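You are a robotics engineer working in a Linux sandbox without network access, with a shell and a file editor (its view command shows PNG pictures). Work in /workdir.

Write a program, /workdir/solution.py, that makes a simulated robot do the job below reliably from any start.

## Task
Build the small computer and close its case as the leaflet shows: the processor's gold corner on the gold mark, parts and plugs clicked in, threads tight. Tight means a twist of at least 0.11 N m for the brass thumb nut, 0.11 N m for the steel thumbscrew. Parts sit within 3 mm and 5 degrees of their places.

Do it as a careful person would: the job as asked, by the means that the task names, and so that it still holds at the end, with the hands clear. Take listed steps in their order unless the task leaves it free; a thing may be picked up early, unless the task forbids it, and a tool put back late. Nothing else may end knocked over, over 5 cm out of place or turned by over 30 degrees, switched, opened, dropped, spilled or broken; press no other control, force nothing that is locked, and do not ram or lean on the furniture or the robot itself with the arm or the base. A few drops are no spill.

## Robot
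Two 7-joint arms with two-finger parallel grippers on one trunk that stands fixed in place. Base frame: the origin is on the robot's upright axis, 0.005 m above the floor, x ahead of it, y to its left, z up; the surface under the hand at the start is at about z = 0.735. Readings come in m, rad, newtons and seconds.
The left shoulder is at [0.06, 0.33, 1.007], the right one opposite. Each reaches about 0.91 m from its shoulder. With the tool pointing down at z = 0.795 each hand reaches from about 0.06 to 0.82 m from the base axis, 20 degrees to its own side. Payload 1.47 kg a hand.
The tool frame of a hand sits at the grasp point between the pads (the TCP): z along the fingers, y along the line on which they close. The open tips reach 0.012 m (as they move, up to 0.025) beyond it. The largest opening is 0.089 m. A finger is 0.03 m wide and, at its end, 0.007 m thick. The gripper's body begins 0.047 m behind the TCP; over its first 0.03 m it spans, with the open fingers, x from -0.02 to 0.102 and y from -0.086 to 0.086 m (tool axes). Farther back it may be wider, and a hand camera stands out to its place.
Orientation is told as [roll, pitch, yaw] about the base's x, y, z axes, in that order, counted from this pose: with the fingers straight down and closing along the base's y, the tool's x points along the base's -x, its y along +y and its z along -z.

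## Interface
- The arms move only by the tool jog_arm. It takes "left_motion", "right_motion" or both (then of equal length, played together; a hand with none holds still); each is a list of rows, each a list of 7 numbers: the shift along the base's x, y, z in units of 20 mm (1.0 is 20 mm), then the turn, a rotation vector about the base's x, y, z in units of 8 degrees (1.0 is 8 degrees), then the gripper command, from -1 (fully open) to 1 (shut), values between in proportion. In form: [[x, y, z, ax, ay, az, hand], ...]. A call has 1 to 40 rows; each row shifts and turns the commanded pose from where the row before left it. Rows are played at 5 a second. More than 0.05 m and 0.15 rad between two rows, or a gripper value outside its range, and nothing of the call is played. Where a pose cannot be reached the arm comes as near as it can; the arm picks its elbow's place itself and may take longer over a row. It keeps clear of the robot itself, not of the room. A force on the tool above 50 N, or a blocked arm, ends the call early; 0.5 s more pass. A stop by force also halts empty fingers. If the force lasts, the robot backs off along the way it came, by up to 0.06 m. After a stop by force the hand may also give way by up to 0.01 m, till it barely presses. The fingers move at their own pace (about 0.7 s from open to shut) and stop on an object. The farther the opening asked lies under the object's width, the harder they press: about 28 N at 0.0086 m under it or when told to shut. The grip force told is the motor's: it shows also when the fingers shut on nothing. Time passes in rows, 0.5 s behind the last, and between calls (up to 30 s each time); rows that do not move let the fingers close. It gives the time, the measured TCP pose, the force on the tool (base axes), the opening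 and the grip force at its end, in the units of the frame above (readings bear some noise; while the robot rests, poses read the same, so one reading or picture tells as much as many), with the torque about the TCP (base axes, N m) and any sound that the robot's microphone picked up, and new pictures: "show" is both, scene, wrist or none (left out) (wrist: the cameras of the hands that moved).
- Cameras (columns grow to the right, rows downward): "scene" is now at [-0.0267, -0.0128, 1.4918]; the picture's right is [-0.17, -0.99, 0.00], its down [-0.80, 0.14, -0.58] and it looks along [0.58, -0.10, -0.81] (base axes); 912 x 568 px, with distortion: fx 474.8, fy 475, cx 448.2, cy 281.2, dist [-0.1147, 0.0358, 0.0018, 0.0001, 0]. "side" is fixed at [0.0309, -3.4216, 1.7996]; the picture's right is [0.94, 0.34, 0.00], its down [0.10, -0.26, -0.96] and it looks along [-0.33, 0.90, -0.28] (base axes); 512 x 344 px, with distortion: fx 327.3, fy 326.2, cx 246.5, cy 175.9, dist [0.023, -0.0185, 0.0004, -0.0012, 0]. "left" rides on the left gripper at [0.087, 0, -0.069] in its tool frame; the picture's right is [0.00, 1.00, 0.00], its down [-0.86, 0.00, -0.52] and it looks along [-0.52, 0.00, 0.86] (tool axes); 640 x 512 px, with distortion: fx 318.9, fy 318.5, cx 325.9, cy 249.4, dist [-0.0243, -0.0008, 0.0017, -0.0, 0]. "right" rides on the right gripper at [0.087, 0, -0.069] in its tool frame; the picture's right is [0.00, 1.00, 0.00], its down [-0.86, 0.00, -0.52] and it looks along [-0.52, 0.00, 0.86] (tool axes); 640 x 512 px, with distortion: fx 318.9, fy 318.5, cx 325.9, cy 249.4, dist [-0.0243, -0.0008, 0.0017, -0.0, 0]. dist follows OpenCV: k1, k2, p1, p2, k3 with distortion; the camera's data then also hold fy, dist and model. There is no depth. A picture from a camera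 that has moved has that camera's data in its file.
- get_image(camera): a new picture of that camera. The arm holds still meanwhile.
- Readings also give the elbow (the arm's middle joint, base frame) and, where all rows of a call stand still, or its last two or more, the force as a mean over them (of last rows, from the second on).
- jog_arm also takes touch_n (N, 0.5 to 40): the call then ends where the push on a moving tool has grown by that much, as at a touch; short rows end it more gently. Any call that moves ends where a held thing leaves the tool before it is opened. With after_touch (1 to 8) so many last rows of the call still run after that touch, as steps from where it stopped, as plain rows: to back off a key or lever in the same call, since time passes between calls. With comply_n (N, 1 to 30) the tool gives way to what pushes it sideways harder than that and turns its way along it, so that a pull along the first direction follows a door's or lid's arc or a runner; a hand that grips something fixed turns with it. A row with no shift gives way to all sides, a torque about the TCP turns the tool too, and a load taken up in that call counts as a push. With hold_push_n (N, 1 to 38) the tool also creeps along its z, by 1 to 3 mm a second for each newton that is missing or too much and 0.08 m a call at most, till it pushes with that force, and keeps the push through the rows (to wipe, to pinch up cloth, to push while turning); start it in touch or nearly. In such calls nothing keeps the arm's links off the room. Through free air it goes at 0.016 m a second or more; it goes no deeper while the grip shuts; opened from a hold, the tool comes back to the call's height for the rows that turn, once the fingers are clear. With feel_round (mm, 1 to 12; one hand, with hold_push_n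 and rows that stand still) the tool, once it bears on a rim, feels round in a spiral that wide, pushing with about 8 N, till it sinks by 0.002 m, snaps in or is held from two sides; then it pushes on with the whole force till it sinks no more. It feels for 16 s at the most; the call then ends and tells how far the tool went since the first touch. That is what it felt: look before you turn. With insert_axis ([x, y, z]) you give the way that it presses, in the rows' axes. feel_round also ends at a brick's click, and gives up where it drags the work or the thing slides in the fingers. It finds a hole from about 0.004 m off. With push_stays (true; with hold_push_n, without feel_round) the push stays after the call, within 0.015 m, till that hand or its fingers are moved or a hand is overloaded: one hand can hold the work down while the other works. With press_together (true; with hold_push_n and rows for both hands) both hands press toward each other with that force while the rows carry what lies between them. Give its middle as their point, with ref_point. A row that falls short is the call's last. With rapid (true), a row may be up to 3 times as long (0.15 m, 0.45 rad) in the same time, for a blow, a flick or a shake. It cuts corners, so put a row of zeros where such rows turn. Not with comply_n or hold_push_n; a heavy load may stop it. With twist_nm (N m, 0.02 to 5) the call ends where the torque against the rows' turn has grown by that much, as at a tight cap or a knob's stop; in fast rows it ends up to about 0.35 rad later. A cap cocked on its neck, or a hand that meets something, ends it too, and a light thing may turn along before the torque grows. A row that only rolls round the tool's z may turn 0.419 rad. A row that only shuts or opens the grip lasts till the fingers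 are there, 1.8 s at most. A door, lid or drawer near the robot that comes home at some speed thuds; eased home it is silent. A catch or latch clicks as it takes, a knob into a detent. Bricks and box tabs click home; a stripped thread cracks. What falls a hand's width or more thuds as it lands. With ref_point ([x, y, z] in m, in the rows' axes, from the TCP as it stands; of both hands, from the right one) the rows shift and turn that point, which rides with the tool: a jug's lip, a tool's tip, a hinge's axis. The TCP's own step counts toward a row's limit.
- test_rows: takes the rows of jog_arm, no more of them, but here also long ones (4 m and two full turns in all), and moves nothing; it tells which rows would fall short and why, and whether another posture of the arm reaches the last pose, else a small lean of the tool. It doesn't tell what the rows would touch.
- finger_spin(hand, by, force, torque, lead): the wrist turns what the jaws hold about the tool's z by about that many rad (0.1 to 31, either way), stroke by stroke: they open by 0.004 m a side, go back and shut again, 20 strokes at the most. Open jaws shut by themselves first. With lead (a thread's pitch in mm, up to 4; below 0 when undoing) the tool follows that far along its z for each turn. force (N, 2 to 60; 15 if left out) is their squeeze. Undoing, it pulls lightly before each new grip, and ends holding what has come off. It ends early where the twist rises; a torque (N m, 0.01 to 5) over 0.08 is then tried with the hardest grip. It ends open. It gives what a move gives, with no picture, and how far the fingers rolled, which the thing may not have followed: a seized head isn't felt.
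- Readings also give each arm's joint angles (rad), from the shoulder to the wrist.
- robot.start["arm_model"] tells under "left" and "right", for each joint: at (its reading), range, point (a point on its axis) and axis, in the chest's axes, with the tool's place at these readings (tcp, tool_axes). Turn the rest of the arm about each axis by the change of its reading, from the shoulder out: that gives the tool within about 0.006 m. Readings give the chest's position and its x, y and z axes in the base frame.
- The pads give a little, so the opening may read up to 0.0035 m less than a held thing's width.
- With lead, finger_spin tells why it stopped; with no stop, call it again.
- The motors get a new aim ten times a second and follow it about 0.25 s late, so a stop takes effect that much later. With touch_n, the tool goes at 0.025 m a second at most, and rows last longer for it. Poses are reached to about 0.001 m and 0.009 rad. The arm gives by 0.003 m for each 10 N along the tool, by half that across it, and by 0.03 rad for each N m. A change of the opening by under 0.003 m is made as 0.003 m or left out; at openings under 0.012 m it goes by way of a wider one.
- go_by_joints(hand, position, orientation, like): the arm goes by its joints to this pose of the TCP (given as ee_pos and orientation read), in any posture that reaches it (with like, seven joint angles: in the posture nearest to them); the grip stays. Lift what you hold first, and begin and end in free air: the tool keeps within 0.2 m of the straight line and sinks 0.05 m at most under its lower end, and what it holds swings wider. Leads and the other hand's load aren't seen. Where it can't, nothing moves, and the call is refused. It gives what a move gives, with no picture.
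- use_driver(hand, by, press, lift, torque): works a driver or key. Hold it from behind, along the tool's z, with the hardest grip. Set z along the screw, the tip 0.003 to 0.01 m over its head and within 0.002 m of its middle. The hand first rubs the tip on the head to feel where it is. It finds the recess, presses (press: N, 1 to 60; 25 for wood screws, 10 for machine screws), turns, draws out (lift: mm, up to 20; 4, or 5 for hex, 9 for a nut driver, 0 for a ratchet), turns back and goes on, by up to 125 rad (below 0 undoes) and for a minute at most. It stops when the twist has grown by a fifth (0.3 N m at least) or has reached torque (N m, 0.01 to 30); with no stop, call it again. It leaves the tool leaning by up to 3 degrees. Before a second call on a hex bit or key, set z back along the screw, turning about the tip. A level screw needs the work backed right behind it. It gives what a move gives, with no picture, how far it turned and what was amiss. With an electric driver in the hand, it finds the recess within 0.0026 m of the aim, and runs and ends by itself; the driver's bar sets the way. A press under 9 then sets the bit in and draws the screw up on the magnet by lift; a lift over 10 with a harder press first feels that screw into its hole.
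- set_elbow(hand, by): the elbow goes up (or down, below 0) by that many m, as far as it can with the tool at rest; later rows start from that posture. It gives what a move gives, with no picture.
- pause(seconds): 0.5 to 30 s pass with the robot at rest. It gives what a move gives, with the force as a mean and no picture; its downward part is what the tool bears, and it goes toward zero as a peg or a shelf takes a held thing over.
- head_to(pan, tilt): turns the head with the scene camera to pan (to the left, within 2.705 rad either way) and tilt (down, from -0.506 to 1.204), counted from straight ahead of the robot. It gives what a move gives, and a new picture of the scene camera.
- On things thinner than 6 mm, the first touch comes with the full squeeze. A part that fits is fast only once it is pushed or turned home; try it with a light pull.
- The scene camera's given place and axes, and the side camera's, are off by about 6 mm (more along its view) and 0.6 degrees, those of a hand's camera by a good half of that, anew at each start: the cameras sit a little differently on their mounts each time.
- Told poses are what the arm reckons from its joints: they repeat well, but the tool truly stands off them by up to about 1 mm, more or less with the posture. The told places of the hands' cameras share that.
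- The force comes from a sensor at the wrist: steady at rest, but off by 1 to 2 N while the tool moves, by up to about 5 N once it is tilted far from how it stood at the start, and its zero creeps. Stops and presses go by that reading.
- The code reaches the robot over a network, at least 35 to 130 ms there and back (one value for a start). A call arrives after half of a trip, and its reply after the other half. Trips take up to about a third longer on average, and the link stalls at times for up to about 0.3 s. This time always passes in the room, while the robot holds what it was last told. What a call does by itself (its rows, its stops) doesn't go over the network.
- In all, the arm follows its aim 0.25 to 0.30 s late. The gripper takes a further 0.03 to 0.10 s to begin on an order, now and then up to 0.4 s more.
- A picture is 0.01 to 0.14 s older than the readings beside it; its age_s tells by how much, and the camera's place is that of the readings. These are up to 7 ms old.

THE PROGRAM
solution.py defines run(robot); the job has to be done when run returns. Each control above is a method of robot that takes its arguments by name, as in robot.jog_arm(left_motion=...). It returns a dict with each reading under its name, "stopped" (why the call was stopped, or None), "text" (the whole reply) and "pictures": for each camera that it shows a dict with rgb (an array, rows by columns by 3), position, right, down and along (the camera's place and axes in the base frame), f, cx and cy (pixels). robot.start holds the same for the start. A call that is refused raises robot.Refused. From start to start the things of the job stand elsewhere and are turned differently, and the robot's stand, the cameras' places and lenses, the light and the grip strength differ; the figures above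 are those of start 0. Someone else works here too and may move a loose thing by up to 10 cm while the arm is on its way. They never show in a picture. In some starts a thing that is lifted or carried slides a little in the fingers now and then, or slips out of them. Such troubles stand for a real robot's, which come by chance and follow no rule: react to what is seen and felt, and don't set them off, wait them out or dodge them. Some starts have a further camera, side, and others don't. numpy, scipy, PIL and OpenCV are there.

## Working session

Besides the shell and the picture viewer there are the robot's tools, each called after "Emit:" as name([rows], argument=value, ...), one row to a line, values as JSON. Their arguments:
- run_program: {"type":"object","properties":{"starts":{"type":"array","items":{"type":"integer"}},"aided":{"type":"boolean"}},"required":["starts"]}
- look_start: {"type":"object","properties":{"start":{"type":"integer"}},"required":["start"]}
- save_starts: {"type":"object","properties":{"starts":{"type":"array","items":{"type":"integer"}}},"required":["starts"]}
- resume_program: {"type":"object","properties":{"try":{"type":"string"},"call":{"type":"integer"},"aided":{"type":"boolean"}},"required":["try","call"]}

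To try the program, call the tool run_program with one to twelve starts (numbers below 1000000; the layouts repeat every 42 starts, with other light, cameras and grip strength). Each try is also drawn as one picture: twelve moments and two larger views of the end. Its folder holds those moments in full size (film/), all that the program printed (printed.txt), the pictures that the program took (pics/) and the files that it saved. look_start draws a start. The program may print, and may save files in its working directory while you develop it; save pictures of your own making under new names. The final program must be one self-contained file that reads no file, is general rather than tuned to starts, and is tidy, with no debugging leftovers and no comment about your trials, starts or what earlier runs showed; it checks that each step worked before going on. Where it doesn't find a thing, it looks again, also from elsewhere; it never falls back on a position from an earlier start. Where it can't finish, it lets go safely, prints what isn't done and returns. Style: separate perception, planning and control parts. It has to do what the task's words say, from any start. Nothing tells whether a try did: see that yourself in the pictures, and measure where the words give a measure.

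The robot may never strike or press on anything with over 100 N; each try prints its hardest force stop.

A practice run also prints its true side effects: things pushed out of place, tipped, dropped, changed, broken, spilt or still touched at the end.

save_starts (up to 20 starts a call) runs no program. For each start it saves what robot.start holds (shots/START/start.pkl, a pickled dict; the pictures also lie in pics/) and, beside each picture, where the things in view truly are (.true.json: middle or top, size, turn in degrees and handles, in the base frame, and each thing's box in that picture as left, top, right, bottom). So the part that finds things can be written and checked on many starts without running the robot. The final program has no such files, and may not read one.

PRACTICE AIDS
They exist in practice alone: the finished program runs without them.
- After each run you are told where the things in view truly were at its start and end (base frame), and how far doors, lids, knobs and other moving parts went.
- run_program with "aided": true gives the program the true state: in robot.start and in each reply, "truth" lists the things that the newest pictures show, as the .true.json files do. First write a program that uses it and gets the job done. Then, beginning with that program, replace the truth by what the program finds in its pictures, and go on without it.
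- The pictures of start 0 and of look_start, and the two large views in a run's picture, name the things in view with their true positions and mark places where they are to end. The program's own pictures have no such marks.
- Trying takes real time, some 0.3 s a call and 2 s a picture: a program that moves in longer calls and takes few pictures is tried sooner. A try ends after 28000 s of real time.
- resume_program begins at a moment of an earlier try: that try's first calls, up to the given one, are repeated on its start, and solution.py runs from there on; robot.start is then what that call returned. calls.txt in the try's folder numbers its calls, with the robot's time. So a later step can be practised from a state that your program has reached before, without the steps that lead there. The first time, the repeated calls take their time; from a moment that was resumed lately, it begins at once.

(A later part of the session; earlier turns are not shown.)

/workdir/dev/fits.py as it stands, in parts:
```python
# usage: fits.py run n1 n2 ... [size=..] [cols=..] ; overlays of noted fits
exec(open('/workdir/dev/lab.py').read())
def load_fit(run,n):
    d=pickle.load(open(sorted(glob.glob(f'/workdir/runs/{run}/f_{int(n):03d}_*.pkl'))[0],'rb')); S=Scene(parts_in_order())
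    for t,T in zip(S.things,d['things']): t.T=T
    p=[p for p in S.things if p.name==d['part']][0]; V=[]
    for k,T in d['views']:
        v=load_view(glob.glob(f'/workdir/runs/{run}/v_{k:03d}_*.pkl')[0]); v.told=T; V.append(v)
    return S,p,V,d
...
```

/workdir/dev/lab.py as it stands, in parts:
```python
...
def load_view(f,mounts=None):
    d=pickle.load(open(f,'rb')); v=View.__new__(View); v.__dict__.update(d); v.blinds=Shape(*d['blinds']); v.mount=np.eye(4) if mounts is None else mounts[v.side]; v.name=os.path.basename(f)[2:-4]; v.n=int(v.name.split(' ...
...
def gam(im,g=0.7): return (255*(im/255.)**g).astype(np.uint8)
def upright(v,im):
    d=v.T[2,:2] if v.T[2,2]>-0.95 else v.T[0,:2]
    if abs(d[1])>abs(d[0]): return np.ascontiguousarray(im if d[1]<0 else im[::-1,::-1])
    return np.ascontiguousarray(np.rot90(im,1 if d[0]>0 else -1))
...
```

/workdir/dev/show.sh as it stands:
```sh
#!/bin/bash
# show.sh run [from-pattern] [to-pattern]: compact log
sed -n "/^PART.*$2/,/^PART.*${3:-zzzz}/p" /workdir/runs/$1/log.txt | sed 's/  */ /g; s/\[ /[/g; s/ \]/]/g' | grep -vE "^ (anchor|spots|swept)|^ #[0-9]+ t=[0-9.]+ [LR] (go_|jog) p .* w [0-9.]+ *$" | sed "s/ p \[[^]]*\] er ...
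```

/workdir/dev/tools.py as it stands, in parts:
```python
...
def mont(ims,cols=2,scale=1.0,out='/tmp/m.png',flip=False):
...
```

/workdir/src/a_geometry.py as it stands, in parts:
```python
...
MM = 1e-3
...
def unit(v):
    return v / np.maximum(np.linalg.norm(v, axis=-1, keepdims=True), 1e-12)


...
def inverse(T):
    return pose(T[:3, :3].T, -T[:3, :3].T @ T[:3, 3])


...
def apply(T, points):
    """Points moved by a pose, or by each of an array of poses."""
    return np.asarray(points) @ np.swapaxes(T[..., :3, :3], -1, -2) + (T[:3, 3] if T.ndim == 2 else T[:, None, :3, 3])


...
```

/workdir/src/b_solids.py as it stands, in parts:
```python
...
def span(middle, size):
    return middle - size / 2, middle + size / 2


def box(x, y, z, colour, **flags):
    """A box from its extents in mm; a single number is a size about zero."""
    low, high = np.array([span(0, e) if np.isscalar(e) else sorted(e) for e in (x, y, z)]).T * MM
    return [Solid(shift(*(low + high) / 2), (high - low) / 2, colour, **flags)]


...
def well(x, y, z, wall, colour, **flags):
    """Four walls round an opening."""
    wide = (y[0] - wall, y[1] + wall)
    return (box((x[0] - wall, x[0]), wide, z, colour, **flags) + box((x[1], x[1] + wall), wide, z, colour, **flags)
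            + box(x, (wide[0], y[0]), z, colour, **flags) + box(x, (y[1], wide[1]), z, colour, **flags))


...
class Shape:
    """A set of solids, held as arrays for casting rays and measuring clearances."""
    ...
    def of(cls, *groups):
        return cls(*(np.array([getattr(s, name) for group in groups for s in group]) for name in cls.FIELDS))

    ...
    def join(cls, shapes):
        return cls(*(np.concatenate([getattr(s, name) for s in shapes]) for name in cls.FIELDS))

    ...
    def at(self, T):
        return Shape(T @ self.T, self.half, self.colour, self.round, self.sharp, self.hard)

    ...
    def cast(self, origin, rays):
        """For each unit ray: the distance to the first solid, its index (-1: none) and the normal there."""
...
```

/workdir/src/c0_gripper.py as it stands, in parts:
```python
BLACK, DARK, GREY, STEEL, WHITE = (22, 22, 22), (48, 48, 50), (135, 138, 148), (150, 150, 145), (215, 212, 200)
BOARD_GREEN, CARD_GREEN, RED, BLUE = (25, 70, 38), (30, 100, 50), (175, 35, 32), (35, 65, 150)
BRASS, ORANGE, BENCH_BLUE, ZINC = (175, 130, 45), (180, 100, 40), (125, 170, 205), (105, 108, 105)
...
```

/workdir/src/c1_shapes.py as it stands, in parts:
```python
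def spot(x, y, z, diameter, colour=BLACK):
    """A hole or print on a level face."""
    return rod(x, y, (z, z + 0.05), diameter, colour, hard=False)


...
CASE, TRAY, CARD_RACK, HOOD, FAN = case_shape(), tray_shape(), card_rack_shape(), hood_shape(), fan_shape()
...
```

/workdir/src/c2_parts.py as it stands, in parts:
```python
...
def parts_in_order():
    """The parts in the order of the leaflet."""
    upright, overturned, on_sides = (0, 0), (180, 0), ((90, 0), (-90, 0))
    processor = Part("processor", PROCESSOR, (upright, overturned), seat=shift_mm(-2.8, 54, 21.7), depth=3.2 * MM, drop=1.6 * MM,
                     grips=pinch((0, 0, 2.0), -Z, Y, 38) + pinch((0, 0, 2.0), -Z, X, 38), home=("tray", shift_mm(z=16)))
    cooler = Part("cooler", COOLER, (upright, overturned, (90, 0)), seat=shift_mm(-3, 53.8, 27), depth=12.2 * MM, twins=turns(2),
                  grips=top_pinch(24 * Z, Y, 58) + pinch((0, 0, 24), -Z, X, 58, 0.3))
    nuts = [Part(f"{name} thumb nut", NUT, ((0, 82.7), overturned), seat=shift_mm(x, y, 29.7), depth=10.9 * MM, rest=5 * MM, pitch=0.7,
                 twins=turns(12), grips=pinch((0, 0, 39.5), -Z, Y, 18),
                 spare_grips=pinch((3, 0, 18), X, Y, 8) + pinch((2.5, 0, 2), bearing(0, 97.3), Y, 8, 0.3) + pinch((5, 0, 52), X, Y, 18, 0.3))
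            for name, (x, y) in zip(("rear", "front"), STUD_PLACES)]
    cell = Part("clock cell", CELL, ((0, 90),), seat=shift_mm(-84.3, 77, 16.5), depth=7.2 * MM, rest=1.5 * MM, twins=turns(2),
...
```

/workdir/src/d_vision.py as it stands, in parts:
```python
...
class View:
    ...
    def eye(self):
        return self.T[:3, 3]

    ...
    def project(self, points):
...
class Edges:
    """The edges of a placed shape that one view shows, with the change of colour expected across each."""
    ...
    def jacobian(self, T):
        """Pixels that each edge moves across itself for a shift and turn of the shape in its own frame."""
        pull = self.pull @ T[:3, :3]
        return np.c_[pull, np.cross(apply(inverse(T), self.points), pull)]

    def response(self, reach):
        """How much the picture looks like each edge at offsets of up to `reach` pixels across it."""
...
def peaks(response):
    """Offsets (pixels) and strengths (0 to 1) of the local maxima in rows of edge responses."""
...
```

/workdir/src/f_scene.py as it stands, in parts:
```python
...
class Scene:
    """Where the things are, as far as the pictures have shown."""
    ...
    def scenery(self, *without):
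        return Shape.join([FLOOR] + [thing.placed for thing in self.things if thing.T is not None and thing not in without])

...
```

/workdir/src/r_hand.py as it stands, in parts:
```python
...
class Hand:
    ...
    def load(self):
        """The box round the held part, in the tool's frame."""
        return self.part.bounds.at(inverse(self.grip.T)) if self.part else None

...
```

View /tmp/m.png

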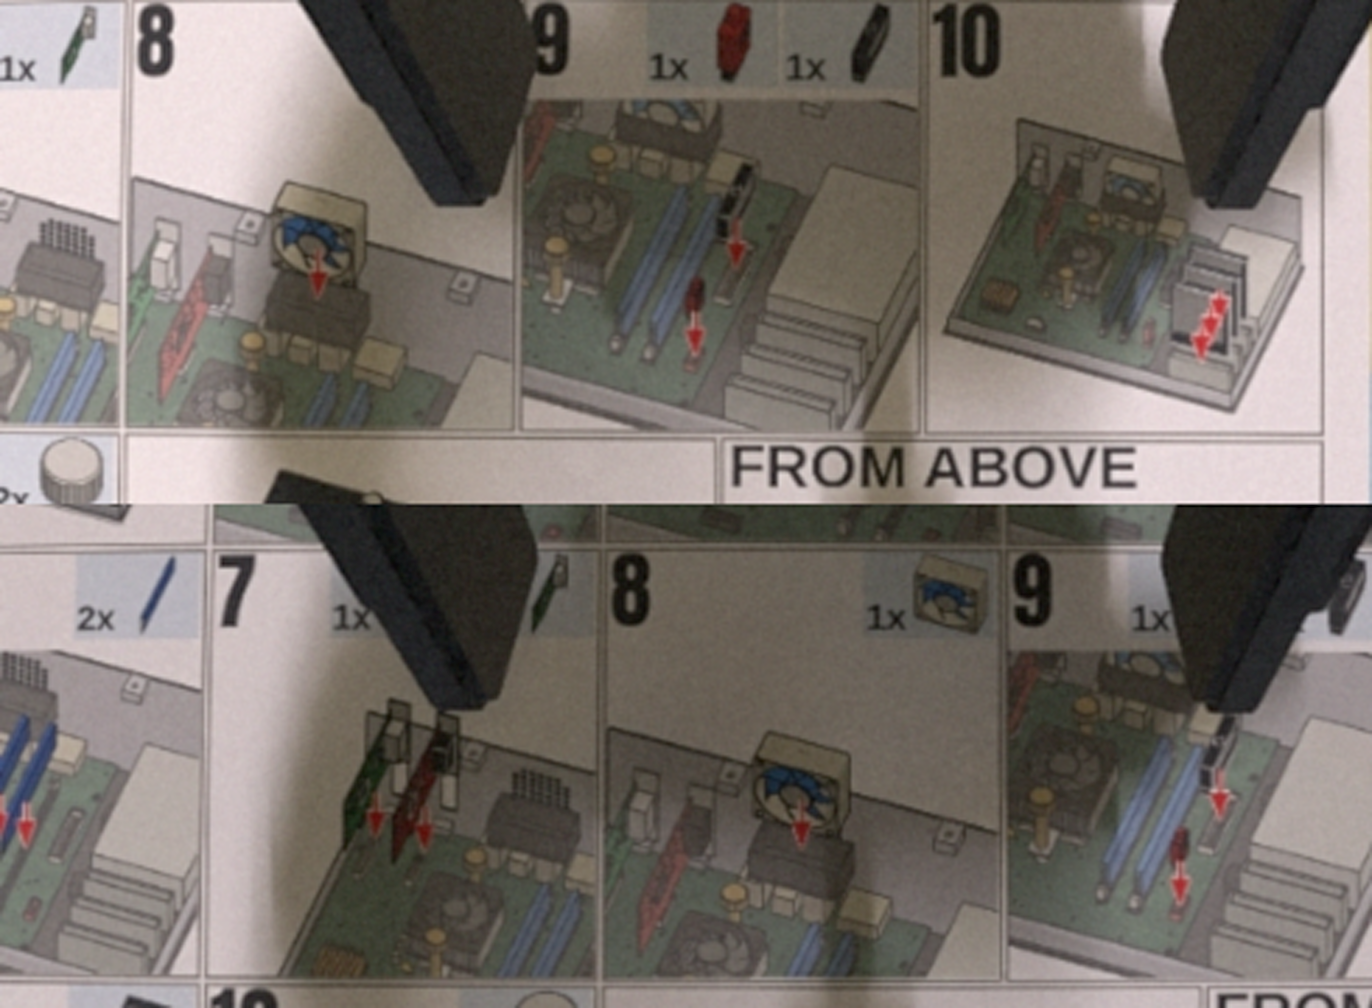

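```bash
cd /workdir && W=150 dev/show.sh 012_start0 "clock" "heat" | tail -14; sed -n '/^PART clock/,/^FAILED/p' runs/014_start0/log.txt | sed 's/  */ /g; s/\[ /[/g; s/ \]/]/g; s/stopped in row [0-9]* ([a-z]* hand): //' | grep -A24 "over seat" | cut -c1-150; ls runs/014_start0 | grep "f_.*clock" | tr '\n' ' '; python3 dev/fits.py 014_start0 clock-cell size=200 cols=7 pad=18
```

```text
 follow clock cell near 0.88 far 0.88 c 0.78 n 29 moved [0.15 -0.07 0. 0. 0. 0.17]
 #172 R jog {'touch_n': 6} F [-0.3 -0.3 0.5] w 20.8 
 seat cost 0.03 open 21.4 [486.1 34.8 786.6 180. 0.1 -103.7]
 follow clock cell near 0.91 far 0.69 c 0.20 n 42 moved [0.05 0.5 -0.04 0.06 0.04 -0.01]
 over seat [-0.14 0.18 14.81 0.03 0.26 -0.1]
 #184 R jog {'touch_n': 3} F [-1.2 0.1 0.5] w 3.2 TOUCH 
 down? [0.89 0.13 5.11 0.15 -0.2 -0.1]
 #185 R jog {'hold_push_n': 7} F [-5.1 -2.5 7.] w 3.2 
 down? [0.79 -0.02 2.71 0.15 -0.31 -0.1]
 #188 R jog F [-2. -0.2 6.6] w 3.2 {'heard': 'snap'}
 clicked True 6.1 N, sank 2.7
 follow clock cell near 0.81 far 0.83 c 0.61 n 91 moved [-0.6 0.09 0.04 -0.04 -0.15 0.02]
 RESULT clock cell [0.58 0.05 0.04 -0. 0.15 0.02] True
PART heat sink cpu 58
 over seat [0.28 10.13 6.73 5.49 -0.16 0.13]
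 #215 t=642.1 R jog p [484.8 29.8 810.5] err [-0.6 0. -0.3] F [-0.4 0. -0.3] w 3.2 
 anchor 0.67 784 [0.05 0.03 -0.14 -0. 0.05 0.03] 0.64 809 [-0. 0.02 -0.05 -0.01 -0. 0.01]
 follow clock cell near 0.55 far 0.60 c 0.34 n 95 moved [-0.16 -0.18 0.08 -0.01 -0.18 0.1]
 over seat [-0.44 0.07 14.84 0.05 0.01 -0.08]
 #218 t=644.0 R jog p [484.8 29.6 804.6] err [-0.4 -0.1 -0.4] F [-0.3 -0.3 -0.4] w 3.2 
 #219 t=646.8 R jog {'touch_n': 3} p [485.1 29.9 794.] err [-0.1 0.2 0.9] F [-1.5 -0.6 2.3] w 3.2 
 down? [-0.15 0.23 -1.76 0.05 0.01 -0.08]
 #220 t=648.3 R jog p [484.3 30.3 793.3] err [1.1 1.7 4.3] F [-0.5 0.5 5.8] w 3.2 
 #221 t=649.8 R jog p [484.1 30.4 793.2] err [3.3 3. 10.4] F [-1. -1.1 14.6] w 3.2 
 #222 t=651.2 R jog p [484.1 30.6 793.1] err [5. 4.9 15.] F [0.1 -0.4 20.8] w 3.2 
 #223 t=652.5 R jog p [484.3 31. 792.4] err [6.1 6.4 17.7] F [0.2 1.7 23.3] w 3.2 
 #224 t=653.9 R jog p [484.6 32.3 790.1] err [7.9 7.5 19.4] F [3.6 3. 23.8] w 3.2 
 #225 t=655.2 R jog p [484.1 33.8 784.2] err [7.6 9.2 18.9] F [-0.2 0. -0.2] w 3.2 the force on the tool passed its limit at 50 N (the readings are fr
 clicked False 38.0 N, sank 9.8
 #226 t=656.4 R jog p [484.1 33.8 784.2] err [0. 0. 0.] F [-0.5 0. -0.3] w 3.2 
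 FELT clock cell [-2. 3.6 -11.6 -0.2 0. 0.2]
 #227 t=657.5 R jog p [484.1 33.8 784.1] err [0. -0. -0.1] F [-0.4 -0.2 -0.5] w 20.8 
 #228 t=659.3 R jog p [483.9 34. 824.6] err [-0.2 0.2 0.4] F [-0.5 0. -0.4] w 20.8 
 anchor 0.63 864 [0.1 -0.28 -0.13 -0.05 -0.01 0.04] 0.63 825 [-0.11 0.01 -0.2 0.03 -0.06 0.]
 follow clock cell near 0.86 far 0.88 c 0.49 n 81 moved [-1.59 0.75 -0.81 0.02 0.07 -0.43]
 RESULT clock cell [-1.7 0.4 -0.8 -0. 0.1 -0.4]
 #231 t=661.9 L go_ p [399.7 339.9 1130.2] err [-0.3 -0.1 0.2] F [-0.4 0.8 -0.1] w 0.0 
 #232 t=663.2 R jog p [484.8 34. 863.9] err [0.5 0.3 -0.5] F [0. -0.1 -0.7] w 20.8 
 #233 t=664.2 R jog p [484.9 34.1 864.1] err [0.6 0.4 -0.3] F [0.1 -0.1 -0.5] w 0.0 
 #234 t=667.9 R go_ p [486. 33.8 930.5] err [-0.1 -0.4 0.4] F [-0.4 0.2 -0.6] w 0.0 
 #235 t=671.3 R go_ p [486.2 34.4 856.9] err [-0.4 -0.1 -0.1] F [-0.1 -0.1 -0.3] w 0.0 
 #236 t=672.6 R jog p [486.3 34.2 806.5] err [-0.3 -0.3 -0.5] F [-0.2 -0.1 -0.2] w 0.0 
 #237 t=675.1 R jog {'touch_n': 3} p [487. 34.9 794.1] err [0.4 0.4 2.1] F [-0.1 0.2 0.1] w 0.0 TOUCH 
f_203_clock-cell.pkl f_203_clock-cell_holder.pkl f_214_clock-cell.pkl f_217_clock-cell.pkl f_230_clock-cell.pkl f_253_clock-cell.pkl f_263_clock-cell.pkl f_281_clock-cell.pkl f_304_clock-cell.pkl f_314_clock-cell.pkl f_334_clock-cell.pkl 
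```

View /tmp/m.png

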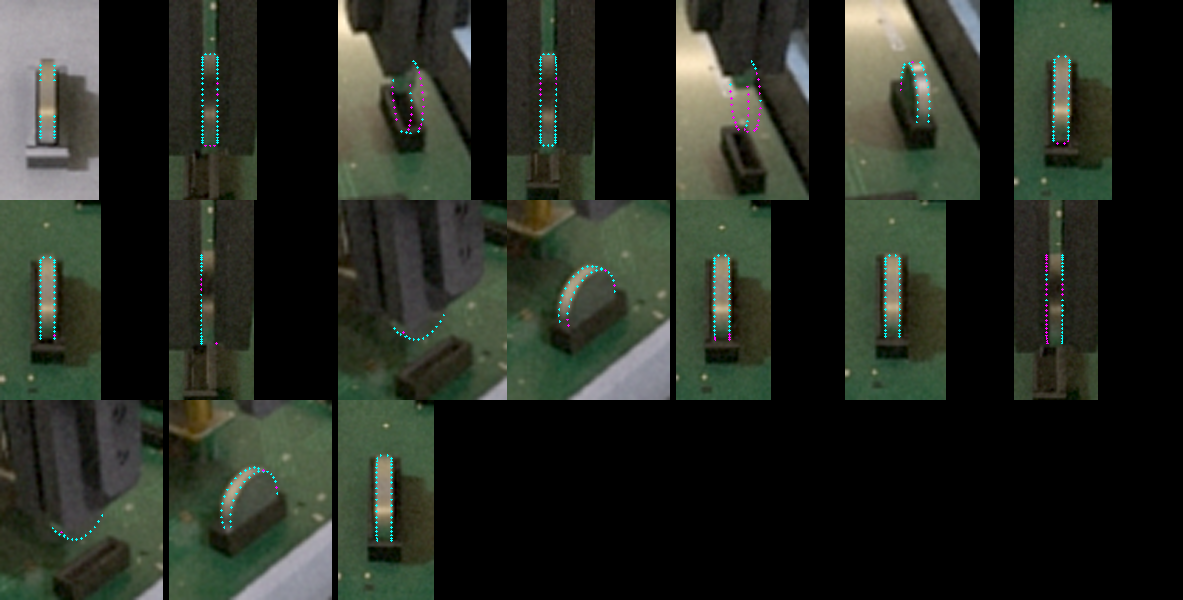

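```bash
cd /workdir && grep -o 'CELL, .*depth' runs/012_start0/solution.py; cat dev/tune.py; sed -n '/^class Edges/,$p' src/d_vision.py
```

```text
CELL, seat=shift_mm(-85, 77, 16.5), depth
exec(open('/workdir/dev/meas.py').read())
for f in ('b_solids','c0_gripper','d_vision'): exec(open(f'/workdir/src/{f}.py').read())
import re
def mkview(m):
    v=View(m.d,np.eye(4),m.d['tool'],gripper_shape(m.d['width']).at(m.d['tool'])); v.told=m.T; v.name=m.name; v.tag=m.tag; return v
VW={n:mkview(m) for n,m in VS.items()}
TABLE=Shape.of(box(3000,3000,(-20,0),BENCH_BLUE,sharp=False)).at(shift(0.5,0,0.735))
def tune(text,F,views,scenery=TABLE,reaches=(7,6,5,4,3,3),free_pose=(5,),sig=3.0,spacing=2.5):
    p=[]; 
    def sub(m): p.append(float(m.group(1))); return 'p[%d]'%(len(p)-1)
    code=re.sub(r'~(-?[\d.]+)',sub,text); p=np.array(p); p0=p.copy(); cc=compile(code,'m','exec')
    def build(p):
        g=dict(globals(),p=p); exec(cc,g); return g['S']
    for reach in reaches:
        S=build(p); E=[Edges(v,S.at(F),scenery,spacing) for v in views]
        own=np.concatenate([e.owners for e in E]); P=apply(inverse(F),np.concatenate([e.points for e in E])); J6=np.concatenate([e.jacobian(F) for e in E])
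        u=np.einsum('nji,nj->ni',S.R[own],P-S.centre[own])/S.half[own]; J=[]
        for k in range(len(p)):
            q=p.copy(); q[k]+=0.01; S2=build(q); P2=np.einsum('nij,nj->ni',S2.R[own],u*S2.half[own])+S2.centre[own]; J.append(np.sum((P2-P)*J6[:,:3],1)/0.01)
        J=np.array(J+[J6[:,k]*(1e-3 if k<3 else DEG) for k in free_pose]).T
        w=np.concatenate([e.weight for e in E]); pl,st=peaks(np.concatenate([e.response(reach) for e in E])); rows=np.arange(len(J)); step=np.zeros(J.shape[1]); off=np.r_[p-p0,np.zeros(len(free_pose))]
        for width in np.geomspace(reach/2,max(0.7,reach/5),6):
            pull=st/(1+((pl-(J@step)[:,None])/width)**2)**2; n=pull.argmax(1); W=J.T*(pull[rows,n]*w); H=W@J+np.eye(len(step))/sig**2
            step=np.linalg.solve(H,W@pl[rows,n]-off/sig**2)
        p=p+step[:len(p)]; tw=np.zeros(6)
        for k,s in zip(free_pose,step[len(p):]): tw[k]=s*(1e-3 if k<3 else DEG)
        F=twisted(F,tw)
    sd=np.sqrt(np.diag(np.linalg.inv(H)))
    print('support',((st*(abs(pl-(J@step)[:,None])<0.8)).max(1)@w/w.sum()).round(2),'pose',F[:3,3]*1e3,round(yaw_of(F)/DEG,3),'weak',[(round(p[k],1).item(),round(sd[k],1).item()) for k in range(len(p)) if sd[k]>0.4])
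    return re.sub(r'p\[(\d+)\]',lambda m:'~%.1f'%p[int(m.group(1))],code),build(p),F
def overlay(v,S,scenery=TABLE,scale=3,g=0.7,crop=None,pad=8):
    e=Edges(v,S,scenery,2.5); 
    x0,y0,x1,y1=crop or (*np.maximum(e.pixels.min(0)-pad,0).astype(int),*(e.pixels.max(0)+pad).astype(int))
    im=cv2.resize(gam(v.rgb[y0:y1,x0:x1,::-1],g),None,fx=scale,fy=scale,interpolation=cv2.INTER_CUBIC)
    pl,st=peaks(e.response(3)); ok=(st*(abs(pl)<0.8)).max(1)>0.4
    for q,o in zip((e.pixels-(x0,y0)+.5)*scale-.5,ok): cv2.circle(im,tuple((q*8).astype(int)),7,(255,255,0) if o else (255,0,255),-1,cv2.LINE_8,3)
    return np.ascontiguousarray(upright(v,im))
class Edges:
    """The edges of a placed shape that one view shows, with the change of colour expected across each."""
    STEP = 0.5

    def __init__(self, view, shape, scenery, spacing):
        eye, focal = view.eye, view.K[0, 0]
        points, tangents, owners = shape.outline(eye, spacing / focal)
        keep = view.shows(view.project(points)) & (np.abs(np.sum(unit(points - eye) * tangents, 1)) < 0.95)
        points, tangents, owners = points[keep], tangents[keep], owners[keep]
        depth = np.linalg.norm(points - eye, axis=1)
        rays = unit(points - eye)
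        across = unit(np.cross(rays, tangents))
        world = Shape.join([shape, scenery, view.blinds])
        distance, index, normal = (a.reshape(2, len(points), *a.shape[1:]) for a in
                                   world.cast(eye, np.concatenate([rays + s * across / focal for s in (-0.2, 0.2)])))
        colour = world.colour[index] * (0.62 + 0.38 * normal[..., 2:])
        contrast = 2 * (colour[1] - colour[0]) / (colour.sum(0) + 40) * (index.min(0) >= 0)[:, None]
        keep = ((distance.min(0) > depth * (1 - 3 / focal)) & (index == owners).any(0)
                & ((np.abs(contrast).max(1) > 0.15) | (np.sum(normal[0] * normal[1], 1) < 0.5)))
        self.view, self.points, self.owners, self.contrast = view, points[keep], owners[keep], contrast[keep]
        self.inward = np.diff((index[:, keep] < len(shape)).astype(int), axis=0)[0]
        self.pixels = view.project(self.points)
        self.along = unit(view.project(self.points + tangents[keep] * 1e-4) - self.pixels)
        self.normal = self.along[:, ::-1] * (1, -1)
        gain = np.sum((view.project(self.points + across[keep] * 1e-4) - self.pixels) * self.normal, 1) / 1e-4
        self.normal *= np.sign(gain)[:, None]
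        self.pull = across[keep] * np.abs(gain)[:, None]
        self.weight = np.clip(np.abs(self.contrast).max(1) / 0.6, 0.35, 1)

    def jacobian(self, T):
        """Pixels that each edge moves across itself for a shift and turn of the shape in its own frame."""
        pull = self.pull @ T[:3, :3]
        return np.c_[pull, np.cross(apply(inverse(T), self.points), pull)]

    def response(self, reach):
        """How much the picture looks like each edge at offsets of up to `reach` pixels across it."""
        count = int(reach / self.STEP) + 1
        if not len(self.points):
            return np.zeros((0, 2 * count - 1), np.float32)
        line = self.pixels[:, None] + self.normal[:, None] * (np.arange(-count, count + 1) * self.STEP)[:, None]
        profile = self.view.sample(np.concatenate([line + s * self.along[:, None] for s in (-1, 0, 1)], 1))
        profile = profile.reshape(len(line), 3, -1, 3).mean(1)
        slope = (profile[:, 2:] - profile[:, :-2]) / (profile.mean(1, keepdims=True) + 20)
        light, expected = slope @ LUMA, self.contrast @ LUMA
        light = np.where(np.abs(expected)[:, None] > 0.55, np.maximum(light * np.sign(expected)[:, None], 0), 0.7 * np.abs(light))
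        tint = self.contrast - self.contrast.mean(1, keepdims=True)
        tint /= np.maximum(np.linalg.norm(tint, axis=1, keepdims=True), 0.25)
        return np.maximum(light + np.einsum("nsc,nc->ns", slope, tint), 0).astype(np.float32)


def twisted(T, twist):
    return rigid(T @ pose(turn(twist[3:])[:3, :3], twist[:3]))


def twist_between(A, B):
    D = inverse(A) @ B
    return np.r_[D[:3, 3], rotvec_of(D)]


def freedom(T, shifts, turns, frame=None):
    """How far a pose may be off (mm along, degrees about a frame's axes), as twists in its own frame."""
    local = inverse(T) @ (shift(*T[:3, 3]) if frame is None else frame)
    axes, origin = local[:3, :3].T, local[:3, 3]
    twists = np.block([[axes, np.zeros((3, 3))], [np.cross(origin, axes), axes]])
    sizes = np.r_[np.broadcast_to(shifts, 3) * MM, np.broadcast_to(turns, 3) * DEG]
    return (twists * sizes[:, None])[sizes > 0]


def peaks(response):
    """Offsets (pixels) and strengths (0 to 1) of the local maxima in rows of edge responses."""
    before, here, after = response[:, :-2], response[:, 1:-1], response[:, 2:]
    is_peak = (here > before) & (here >= after)
    nudge = np.clip((after - before) / (2 * np.maximum(2 * here - before - after, 1e-6)), -0.5, 0.5)
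    offsets = (np.arange(here.shape[1]) - here.shape[1] // 2 + nudge) * Edges.STEP
    return offsets, is_peak * here ** 2 / (here ** 2 + 0.05 ** 2)


@dataclass
class Fit:
    """A fitted pose; support is the share of the expected edges that the pictures show in place."""
    T: np.ndarray
    support: float = 0.0
    count: int = 0
    covariance: np.ndarray = None
    colour: float = 0.0

    @property
    def merit(self):
        return self.support * (0.3 + self.colour) * min(1, self.count / 80)


def search_edges(edges, T, free, tries):
    """The offsets (in units of the freedom, up to two) at which the edges best meet the pictures."""
    J = np.concatenate([e.jacobian(T) for e in edges]) @ free.T
    weight = np.concatenate([e.weight for e in edges])
    sway = np.sqrt(np.mean(J ** 2, 0))
    reach = float(np.clip(2.2 * np.linalg.norm(J, axis=1).max(), 4, 45))
    response = np.concatenate([e.response(reach) for e in edges])
    thin = slice(None, None, 1 + len(J) // 400)
    J, weight, response = J[thin].astype(np.float32), weight[thin].astype(np.float32), response[thin]
    response = response / (response + 0.08)
    response -= 0.6 * ndimage.uniform_filter1d(response, 17, axis=1)
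    rows, random = np.arange(len(J)) * response.shape[1], np.random.default_rng(0)
    offsets = np.vstack([np.zeros(len(free)), random.uniform(-2, 2, (2500, len(free)))])
    mesh = (np.prod(np.maximum(4 * sway, 1)) / len(offsets)) ** (1 / max(1, np.sum(4 * sway > 1)))
    for blur in (max(mesh, 1), max(mesh / 2, 0.7), max(mesh / 4, 0.4)):
        table = ndimage.maximum_filter1d(response, 1 + 2 * int(blur), axis=1).ravel()
        cells = np.clip(offsets.astype(np.float32) @ J.T / Edges.STEP + response.shape[1] / 2, 0, response.shape[1] - 1)
        ranked, best = offsets[np.argsort(-(table[cells.astype(np.int32) + rows] @ weight))[:200]], []
        while len(ranked) and len(best) < 6:
            best.append(ranked[0])
            ranked = ranked[np.linalg.norm((ranked - ranked[0]) * sway, axis=1) > max(1.2, blur)]
        scatter = random.normal(size=(150 * len(best), len(free))) * np.minimum(0.7 * blur / (sway + 1e-6), 0.7)
        offsets = np.vstack([best, np.clip(np.repeat(best, 150, 0) + scatter, -2.3, 2.3)])
    return best[:tries]


def settle_edges(edges, T, free, offset, reach):
    """Robust least squares from an offset: the step to take, the support and the step's covariance."""
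    J = np.concatenate([e.jacobian(T) for e in edges]) @ free.T
    weight = np.concatenate([e.weight for e in edges])
    places, strength = peaks(np.concatenate([e.response(reach) for e in edges]))
    step, rows = np.zeros(len(free)), np.arange(len(J))
    for width in np.geomspace(reach / 2.5, 0.6, 6):
        pull = strength / (1 + ((places - (J @ step)[:, None]) / width) ** 2) ** 2
        nearest = pull.argmax(1)
        weighted = J.T * (pull[rows, nearest] * weight) * 2
        information = weighted @ J + np.eye(len(free))
        step = np.linalg.solve(information, weighted @ places[rows, nearest] - offset)
    met = strength * np.exp(-((places - (J @ step)[:, None]) / 0.9) ** 4)
    return step, met.max(1) @ weight / weight.sum(), np.linalg.inv(information)


def fit_shape(shape, guess, free, views, scenery, spacing=4.0, tries=1):
    """The pose near a guess, within the given freedom, at which the shape's edges meet the pictures."""
    def edges_at(offset):
        T = twisted(guess, offset @ free)
        edges = [Edges(view, shape.at(T), scenery, spacing) for view in views]
        return T, edges, sum(len(e.points) for e in edges)

    best = Fit(guess)
    T, edges, count = edges_at(np.zeros(len(free)))
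    if count < 10:
        return best
    for offset in search_edges(edges, T, free, tries) if tries else [np.zeros(len(free))]:
        for reach in (5, 3):
            T, edges, count = edges_at(offset)
            if count < 10:
                break
            step, support, covariance = settle_edges(edges, T, free, offset, reach)
            offset = offset + step
        else:
            if support > best.support:
                best = Fit(twisted(guess, offset @ free), support, count, free.T @ covariance @ free)
    return best
```

```bash
cd /workdir && cat > dev/case2.py <<'E'
# anchored views of all runs, in the case frame; tune2(text, views), ortho2(views, ...)
exec(open('/workdir/dev/lab.py').read())
import re
def anchored(runs):
    out=[]
    for run in sorted(sum((glob.glob(f'/workdir/runs/{r}') for r in runs),[])):
        seen=set()
        for f in sorted(glob.glob(run+'/f_*.pkl')):
            d=pickle.load(open(f,'rb'))
            if len(d['views'])<2: continue
            C=inverse(d['things'][0])
            for k,T in d['views']:
                if k in seen: continue
                seen.add(k); out.append(dict(file=glob.glob(f'{run}/v_{k:03d}_*.pkl')[0],T=C@T,C=C,part=d['part'],fit=C@d['T'],things=[None if t is None else C@t for t in d['things']],run=run[-10:]))
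    return out
def opened(a):
    v=load_view(a['file']); v.told=a['T']; v.blinds=v.blinds.at(a['C']); S=Scene(parts_in_order())
    for t,T in zip(S.things,a['things']): t.T=a['fit'] if t.name==a['part'] else T
    v.scene=S; v.part=a['part']; v.run=a['run']; return v
def seeing(A,point,n=20,far=.3,test=lambda a:True):
    point=np.array(point)*MM; out=[]
    for a in sorted(filter(test,A),key=lambda a:np.linalg.norm(a['T'][:3,3]-point)):
        q=apply(inverse(a['T']),point)
        if np.linalg.norm(q)>far or len(out)>=n: break
        if q[2]<=0 or abs(q[0]/q[2])>.85 or abs(q[1]/q[2])>.7: continue
        if sum(np.linalg.norm(o.eye-a['T'][:3,3])<.02 for o in out)>=2: continue
        v=opened(a); world=Shape.join([v.scene.scenery(v.scene.case),v.blinds])
        if world.cast(v.eye,unit(point-v.eye)[None])[0][0]>np.linalg.norm(q)-.003: out.append(v)
    return out
def tune2(text,views,reaches=(5,4,3,3),sig=3.0,spacing=2.5):
    p=[]
    def sub(m): p.append(float(m.group(1))); return 'p[%d]'%(len(p)-1)
    code=re.sub(r'~(-?[\d.]+)',sub,text); p=np.array(p); p0=p.copy()
    build=lambda p: Shape.of(eval(code,dict(globals(),p=p)))
    S=build(p); rest=CASE[cdist(CASE.centre,S.centre).min(1)>.003]
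    for reach in reaches:
        S=build(p); E=[Edges(v,S,Shape.join([rest,v.scene.scenery(v.scene.case)]),spacing) for v in views]
        own=np.concatenate([e.owners for e in E]); P=np.concatenate([e.points for e in E]); J6=np.concatenate([e.jacobian(np.eye(4)) for e in E])
        u=np.einsum('nji,nj->ni',S.R[own],P-S.centre[own])/S.half[own]; J=[]
        for k in range(len(p)):
            q=p.copy(); q[k]+=0.01; S2=build(q); P2=np.einsum('nij,nj->ni',S2.R[own],u*S2.half[own])+S2.centre[own]; J.append(np.sum((P2-P)*J6[:,:3],1)/0.01)
        J=np.array(J).T; w=np.concatenate([e.weight for e in E]); pl,st=peaks(np.concatenate([e.response(reach) for e in E])); rows=np.arange(len(J)); step=np.zeros(len(p))
        for width in np.geomspace(reach/2,max(0.7,reach/5),6):
            pull=st/(1+((pl-(J@step)[:,None])/width)**2)**2; n=pull.argmax(1); W=J.T*(pull[rows,n]*w); H=W@J+np.eye(len(step))/sig**2
            step=np.linalg.solve(H,W@pl[rows,n]-(p-p0)/sig**2)
        p=p+step
    print(len(views),'views, support %.2f'%((st*(abs(pl-(J@step)[:,None])<0.8)).max(1)@w/w.sum()),re.sub(r'p\[(\d+)\]',lambda m:'%.1f'%p[int(m.group(1))],code))
    return build(p)
def ortho2(v,z,xr,yr,s=8,g=.6):
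    A,B=np.meshgrid(np.arange(yr[1],yr[0],-1/s),np.arange(xr[1],xr[0],-1/s)); uv=v.project(np.dstack([B,A,0*A+z])*MM).astype(np.float32)
    return cv2.remap(gam(v.rgb[...,::-1],g),uv[...,0],uv[...,1],cv2.INTER_CUBIC)
def crop(v,point,r,size=260,g=.6):
    c=v.project(np.array(point)*MM); k=r*MM*v.K[0,0]/np.linalg.norm(v.eye-np.array(point)*MM); s=size/(2*k)
    im=upright(v,cv2.warpAffine(gam(v.rgb[...,::-1],g),np.array([[s,0,size/2-s*c[0]],[0,s,size/2-s*c[1]]]),(size,size),flags=cv2.INTER_CUBIC))
    cv2.putText(im,v.run[:3]+'/'+v.run[9:]+' '+v.name[:6],(2,10),0,.35,(0,255,255)); return im
E
cat > /tmp/q.py <<'E'
exec(open('/workdir/dev/case2.py').read())
A=anchored(['012_start[012]','014_*']); print(len(A))
for pt,text in (((-85,77,24),'well(span(~-85, ~3.8), span(~77, ~20.8), (16, ~23.7), ~1.6, BLACK)'),
  ((-60,130,21),'well(span(~-60, ~32.8), span(~130, ~32.8), (16, ~20.3), ~1.9, BLACK)'),
  ((22,-49,24),'well(span(~22, ~50.8), span(~-49, ~9.8), (16, ~23.4), ~1.7, WHITE)'),
  ((-60,-49,24),'well(span(~-60, ~14.6), span(~-49, ~5.4), (16, ~23), ~1.5, RED)'),
  ((60,151,25),'well(span(~60, ~36.4), span(~151, ~3), (16, ~24.3), ~2.2, WHITE)'),
  ((60,111,25),'well(span(~60, ~22.4), span(~111, ~3), (16, ~24.3), ~2.2, WHITE)'),
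  ((-32,-123,49),'well(span(~-32.2, ~8.6), span(~-123, ~71.6), (5, ~48), ~1.7, ZINC)'),
  ((-62,-123,49),'well(span(~-62.2, ~8.6), span(~-123, ~71.6), (5, ~48), ~1.7, ZINC)'),
  ((-92,-123,49),'well(span(~-92.2, ~8.6), span(~-123, ~71.6), (5, ~48), ~1.7, ZINC)'),
  ((98,28,75),'well(span(~98.3, ~26), span(~28, ~61), (~46, ~74), ~1.8, BLACK)'),
  ((-70,2,34),'box(span(~-70, ~8), span(~2, ~6.4), (22, ~33.3), WHITE)'),((64,2,34),'box(span(~64, ~8), span(~2, ~6.4), (22, ~33.3), WHITE)'),
  ((-70,-22,34),'box(span(~-70, ~8), span(~-22, ~6.4), (22, ~33.3), WHITE)'),((64,-22,34),'box(span(~64, ~8), span(~-22, ~6.4), (22, ~33.3), WHITE)'),
  ((104,80,123),'spot(~104,~80,~122,~4.6)'),((104,-79,123),'spot(~104,~-79,~122,~4.6)')):
    tune2(text,seeing(A,pt,24,test=lambda a:'screw' not in a['part'] and 'hood' not in a['part']))
ims=[]
for pt,r in (((-60,-49,23),14),((22,-49,23),32),((-70,2,28),16),((-3,2,22),20)):
    ims+=[crop(v,pt,r,220) for v in seeing(A,pt,12)[::2]]
mont(ims,6,1)
E
python3 /tmp/q.py
```

```text
530
24 views, support 0.49 well(span(-85.4, 2.5), span(76.9, 20.3), (16, 23.8), 2.2, BLACK)
24 views, support 0.64 well(span(-60.0, 32.5), span(129.9, 32.6), (16, 20.3), 2.0, BLACK)
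24 views, support 0.67 well(span(21.9, 51.0), span(-49.0, 9.9), (16, 23.5), 1.6, WHITE)
24 views, support 0.64 well(span(-60.2, 14.3), span(-50.0, 5.2), (16, 22.9), 1.9, RED)
24 views, support 0.72 well(span(60.0, 36.7), span(150.9, 4.2), (16, 24.4), 1.7, WHITE)
24 views, support 0.63 well(span(60.0, 22.8), span(111.0, 4.3), (16, 24.4), 1.6, WHITE)
24 views, support 0.55 well(span(-31.9, 11.2), span(-123.2, 75.4), (5, 48.3), 0.0, ZINC)
24 views, support 0.58 well(span(-62.1, 11.0), span(-123.1, 74.2), (5, 48.3), 0.4, ZINC)
24 views, support 0.51 well(span(-91.8, 11.2), span(-123.2, 75.3), (5, 48.3), 0.0, ZINC)
24 views, support 0.41 well(span(98.6, 26.9), span(28.1, 64.7), (46.0, 73.9), 0.0, BLACK)
24 views, support 0.64 box(span(-70.0, 8.3), span(2.1, 6.3), (22, 33.2), WHITE)
24 views, support 0.66 box(span(64.0, 8.1), span(2.0, 6.4), (22, 33.2), WHITE)
24 views, support 0.64 box(span(-70.0, 8.3), span(-22.0, 6.3), (22, 33.0), WHITE)
24 views, support 0.71 box(span(64.0, 8.0), span(-22.0, 6.4), (22, 33.2), WHITE)
24 views, support nan spot(104.0,80.0,122.0,4.6)
24 views, support 0.38 spot(104.0,-79.0,122.3,4.4)<string>:47: RuntimeWarning: invalid value encountered in scalar divide
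```

View /tmp/m.png

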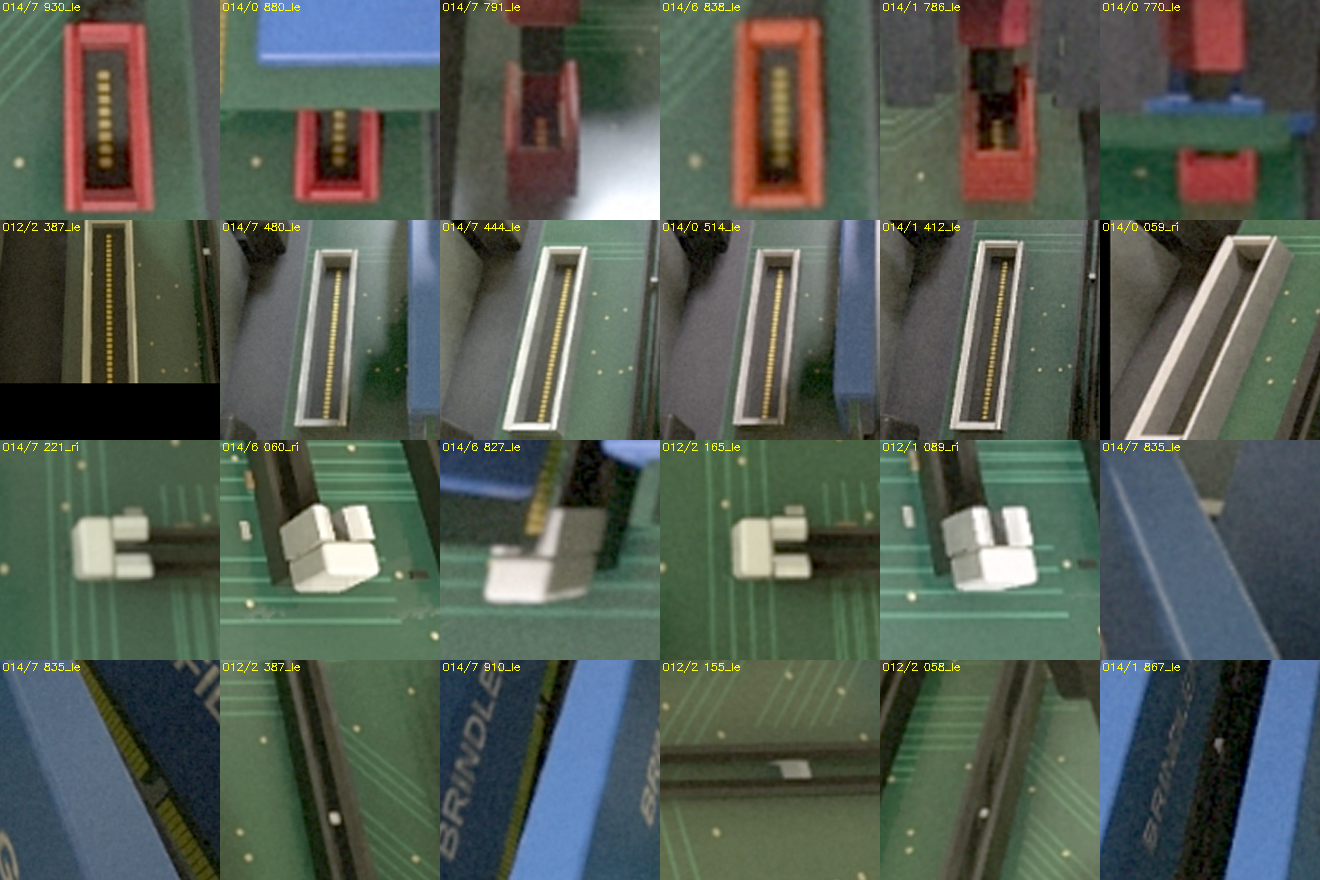

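```bash
cd /workdir && for s in 0 1; do W=130 dev/show.sh 012_start$s "left mem" "sound" | grep -E "PART|down|click|FAIL|heard|pick|seat c"; done; cat > /tmp/q.py <<'E'
exec(open('/workdir/dev/case2.py').read())
A=anchored(['012_start[012]','014_*'])
ims=[]
for y in (2,-22):
    V=seeing(A,(-10,y,25),30,test=lambda a:a['part'] in('processor','cooler','clock cell','heat sink') or 'nut' in a['part'])
    im=np.median([ortho2(v,23,(-45,40),(y-8,y+8),10) for v in V if abs(v.eye[1]*1e3-y)<60],0).astype(np.uint8); ims.append(np.ascontiguousarray(np.rot90(im,-1)))
    tune2(f'box(span(-3, 138.4), span(~{y}, ~6.5), (16, ~24), BLACK)',V)
# module faces
for a in A:
    if 'memory' in a['part'] and a['fit'][2,3]>.035:
        e=apply(inverse(a['fit']),a['T'][:3,3])
        if abs(e[1])>.09 and len(ims)<8 and not any(a['run']==r for r in globals().setdefault('R',[])):
            R.append(a['run']); v=opened(a); Xs,Zs=np.meshgrid(np.arange(-42,43,.1),np.arange(12,-5,-.1))
            uv=v.project(apply(a['fit'],np.dstack([Xs,0*Xs,Zs])*MM)).astype(np.float32); im=cv2.remap(gam(v.rgb[...,::-1],.6),uv[...,0],uv[...,1],cv2.INTER_CUBIC); cv2.putText(im,a['run'],(2,12),0,.4,(0,255,255)); im[120,::10]=255; ims.append(im)
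for im in ims: im[-8:,50::100]=(0,255,255)
mont(ims,2,.75)
E
python3 /tmp/q.py
```

```text
PART left memory module cpu 61
 pick left 1 cost 0.65 open 25.0 [737.6 348.9 782.5 180. 0. -22.7]
 seat cost 0.69 open 15.2 [548.1 -57.8 793.4 180. 0. -13.7]
 down? [0.04 0.03 15.26 0.06 -0.08 -0.02]
 down? [0.15 -0.17 14.55 0.17 -0.13 -0.02]
 down? [0.12 -0.08 8.26 -0.86 -0.25 -0.13]
 down? [0.05 0.35 8.64 -0.92 -1.51 -0.2]
FAILED left memory module it did not go into its seat
PART right memory module cpu 63
 pick left 1 cost 0.06 open 25.0 [751.3 383.2 783.9 -179.7 0. -22.7]
 seat cost 0.09 open 25.0 [542.3 -81.2 794. 180. 0.1 -13.7]
 down? [-0.02 -0.05 17.25 -0.14 -0.04 -0.12]
 down? [0.31 -0.11 15.85 -0.02 -0.15 -0.18]
 down? [0.26 0.27 8.65 -0.82 -0.67 0.11]
 down? [0.16 0.19 7.35 -0.65 -0.62 0.11]
FAILED right memory module it did not go into its seat
PART sound card cpu 64
PART left memory module cpu 61
 pick left 1 cost 0.66 open 25.0 [658.6 216. 789.6 -180. 0. -20.]
 seat cost 0.69 open 15.2 [514.4 -105.4 800.8 -180. -0.2 -9.7]
FAILED left memory module the right arm was stopped on its way
PART right memory module cpu 62
 pick left 1 cost 0.06 open 25.0 [672.2 250.6 790.8 -179.8 0.1 -20.1]
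 seat cost 0.09 open 25.0 [510.2 -129.1 800.7 -180. -0.2 -9.7]
 down? [-0. -0.07 15.74 0.03 -0.12 -0.18]
 down? [0.08 -0.14 15.45 0.03 0.05 -0.18]
 down? [0.29 0.48 7.43 -1.33 -2.13 -0.37]
 down? [0.33 0.58 7.25 -2.41 -2.66 -0.29]
FAILED right memory module it did not go into its seat
PART sound card cpu 63
30 views, support 0.74 box(span(-3, 138.4), span(2.0, 6.5), (16, 22.0), BLACK)
30 views, support 0.83 box(span(-3, 138.4), span(-22.0, 6.5), (16, 22.1), BLACK)
```

View /tmp/m.png

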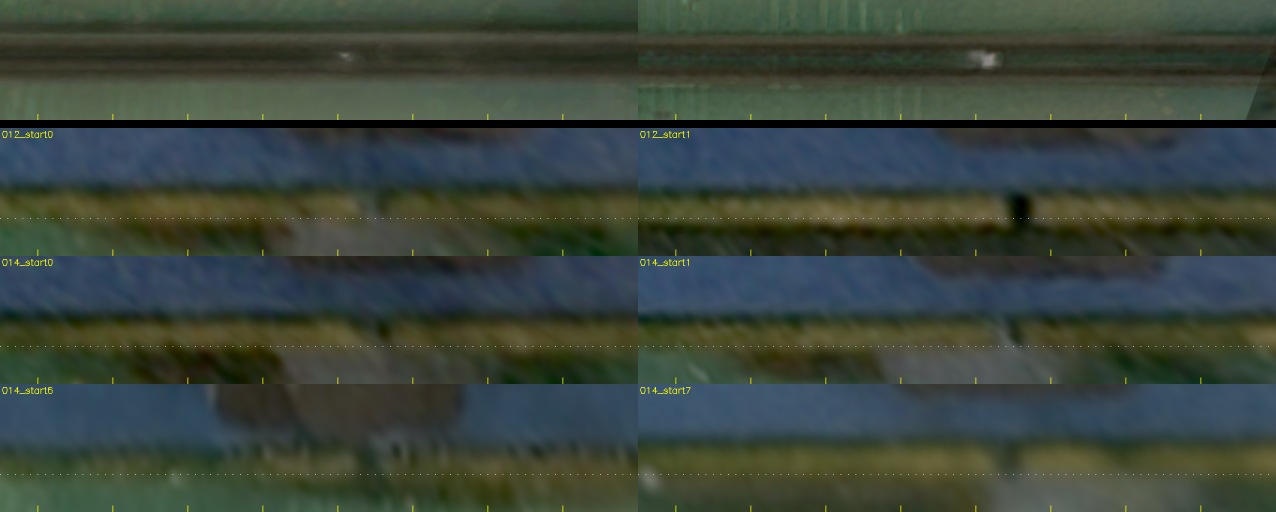

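```bash
cd /workdir && for r in 009_start0 010_start0 011_start0 011_start1 013_start0; do echo == $r; grep -E "^PART|heard" runs/$r/log.txt | sed "s/ cpu.*//; s/  */ /g; s/t=[0-9.]* //; s/{'heard': //" | tr -d '\n' | sed 's/PART/\n/g' | grep "#" | cut -c1-330; done; W=190 dev/show.sh 011_start0 "left mem" "sound" | grep -vE "follow|pick"; cat > /tmp/q.py <<'E'
exec(open('/workdir/dev/case2.py').read())
A=anchored(['012_start[012]','014_*'])
ims=[]
for y in (2,-22):
    V=seeing(A,(2,y,25),30,test=lambda a:a['part'] in('processor','cooler','clock cell','heat sink') or 'nut' in a['part'])
    for v in [v for v in V if abs(v.eye[1]*1e3-y)<45][:8]:
        im=ortho2(v,21,(-12,12),(y-6,y+6),10); im[20::20,:5]=255; im[120,:20]=255; cv2.putText(im,'%d %d %d'%tuple(v.eye*1e3),(12,12),0,.4,(0,255,255)); ims.append(im)
mont(ims,12,.9)
E
python3 /tmp/q.py
```

```text
== 009_start0
== 010_start0
== 011_start0
== 011_start1
 heat sink #146 L jog {'hold_push_n': 38} p [482.5 29.6 787.6] err [ 2. -0.2 -7.8] F [-12.3 8.1 36.8] w 32.1 'snap'}
 left memory module #184 L jog {'hold_push_n': 38} p [ 512.9 -105. 788.3] err [ 3.1 -0.4 -24.2] F [-8.7 10.7 30.2] w 6.9 'snap'}
 right memory module #212 L jog {'hold_push_n': 38} p [ 512.9 -129.2 793.2] err [ 3.5 0.2 -24. ] F [-9.9 10.8 30.2] w 6.9 'snap'}
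 sound card #238 L jog {'hold_push_n': 38} p [594.5 -8.2 828.1] err [ 0.3 -0.9 -6.7] F [-19.4 11.8 37.5] w 1.5 'snap'}
 network card #265 L jog {'hold_push_n': 38} p [600.8 31.3 828.3] err [ 1.2 -0.9 -1.9] F [-18.3 9.9 39.4] w 1.5 'snap'}
 case fan #303 R jog {'hold_push_n': 38} p [609.1 -95.2 851.5] err [ 2.5 -0.6 -28. ] F [-11. -7.1 29.3] w 60.0 'snap'} #306 R jog p [606. -94.3 891.1] err [-3.3 1.1 -0.1] F [-0.4 0.7 0.5] w 68.7 'pop'}
 data plug #351 L jog p [ 448.9 -145.6 866.7] err [-1.1 0.1 0.5] F [-0.1 -0.9 -1.5] w 19.2 'thud'}
== 013_start0
PART left memory module cpu 102
 #229 L jog {'touch_n': 6} F [-0.3 0.8 0.2] w 24.8 
 seat cost 0.67 open 15.2 [548. -57.5 794.6 180. 0.1 -13.7]
FAILED left memory module it is not in the fingers
PART right memory module cpu 131
FAILED right memory module the fingers have no room to take it
PART sound card cpu 131
```

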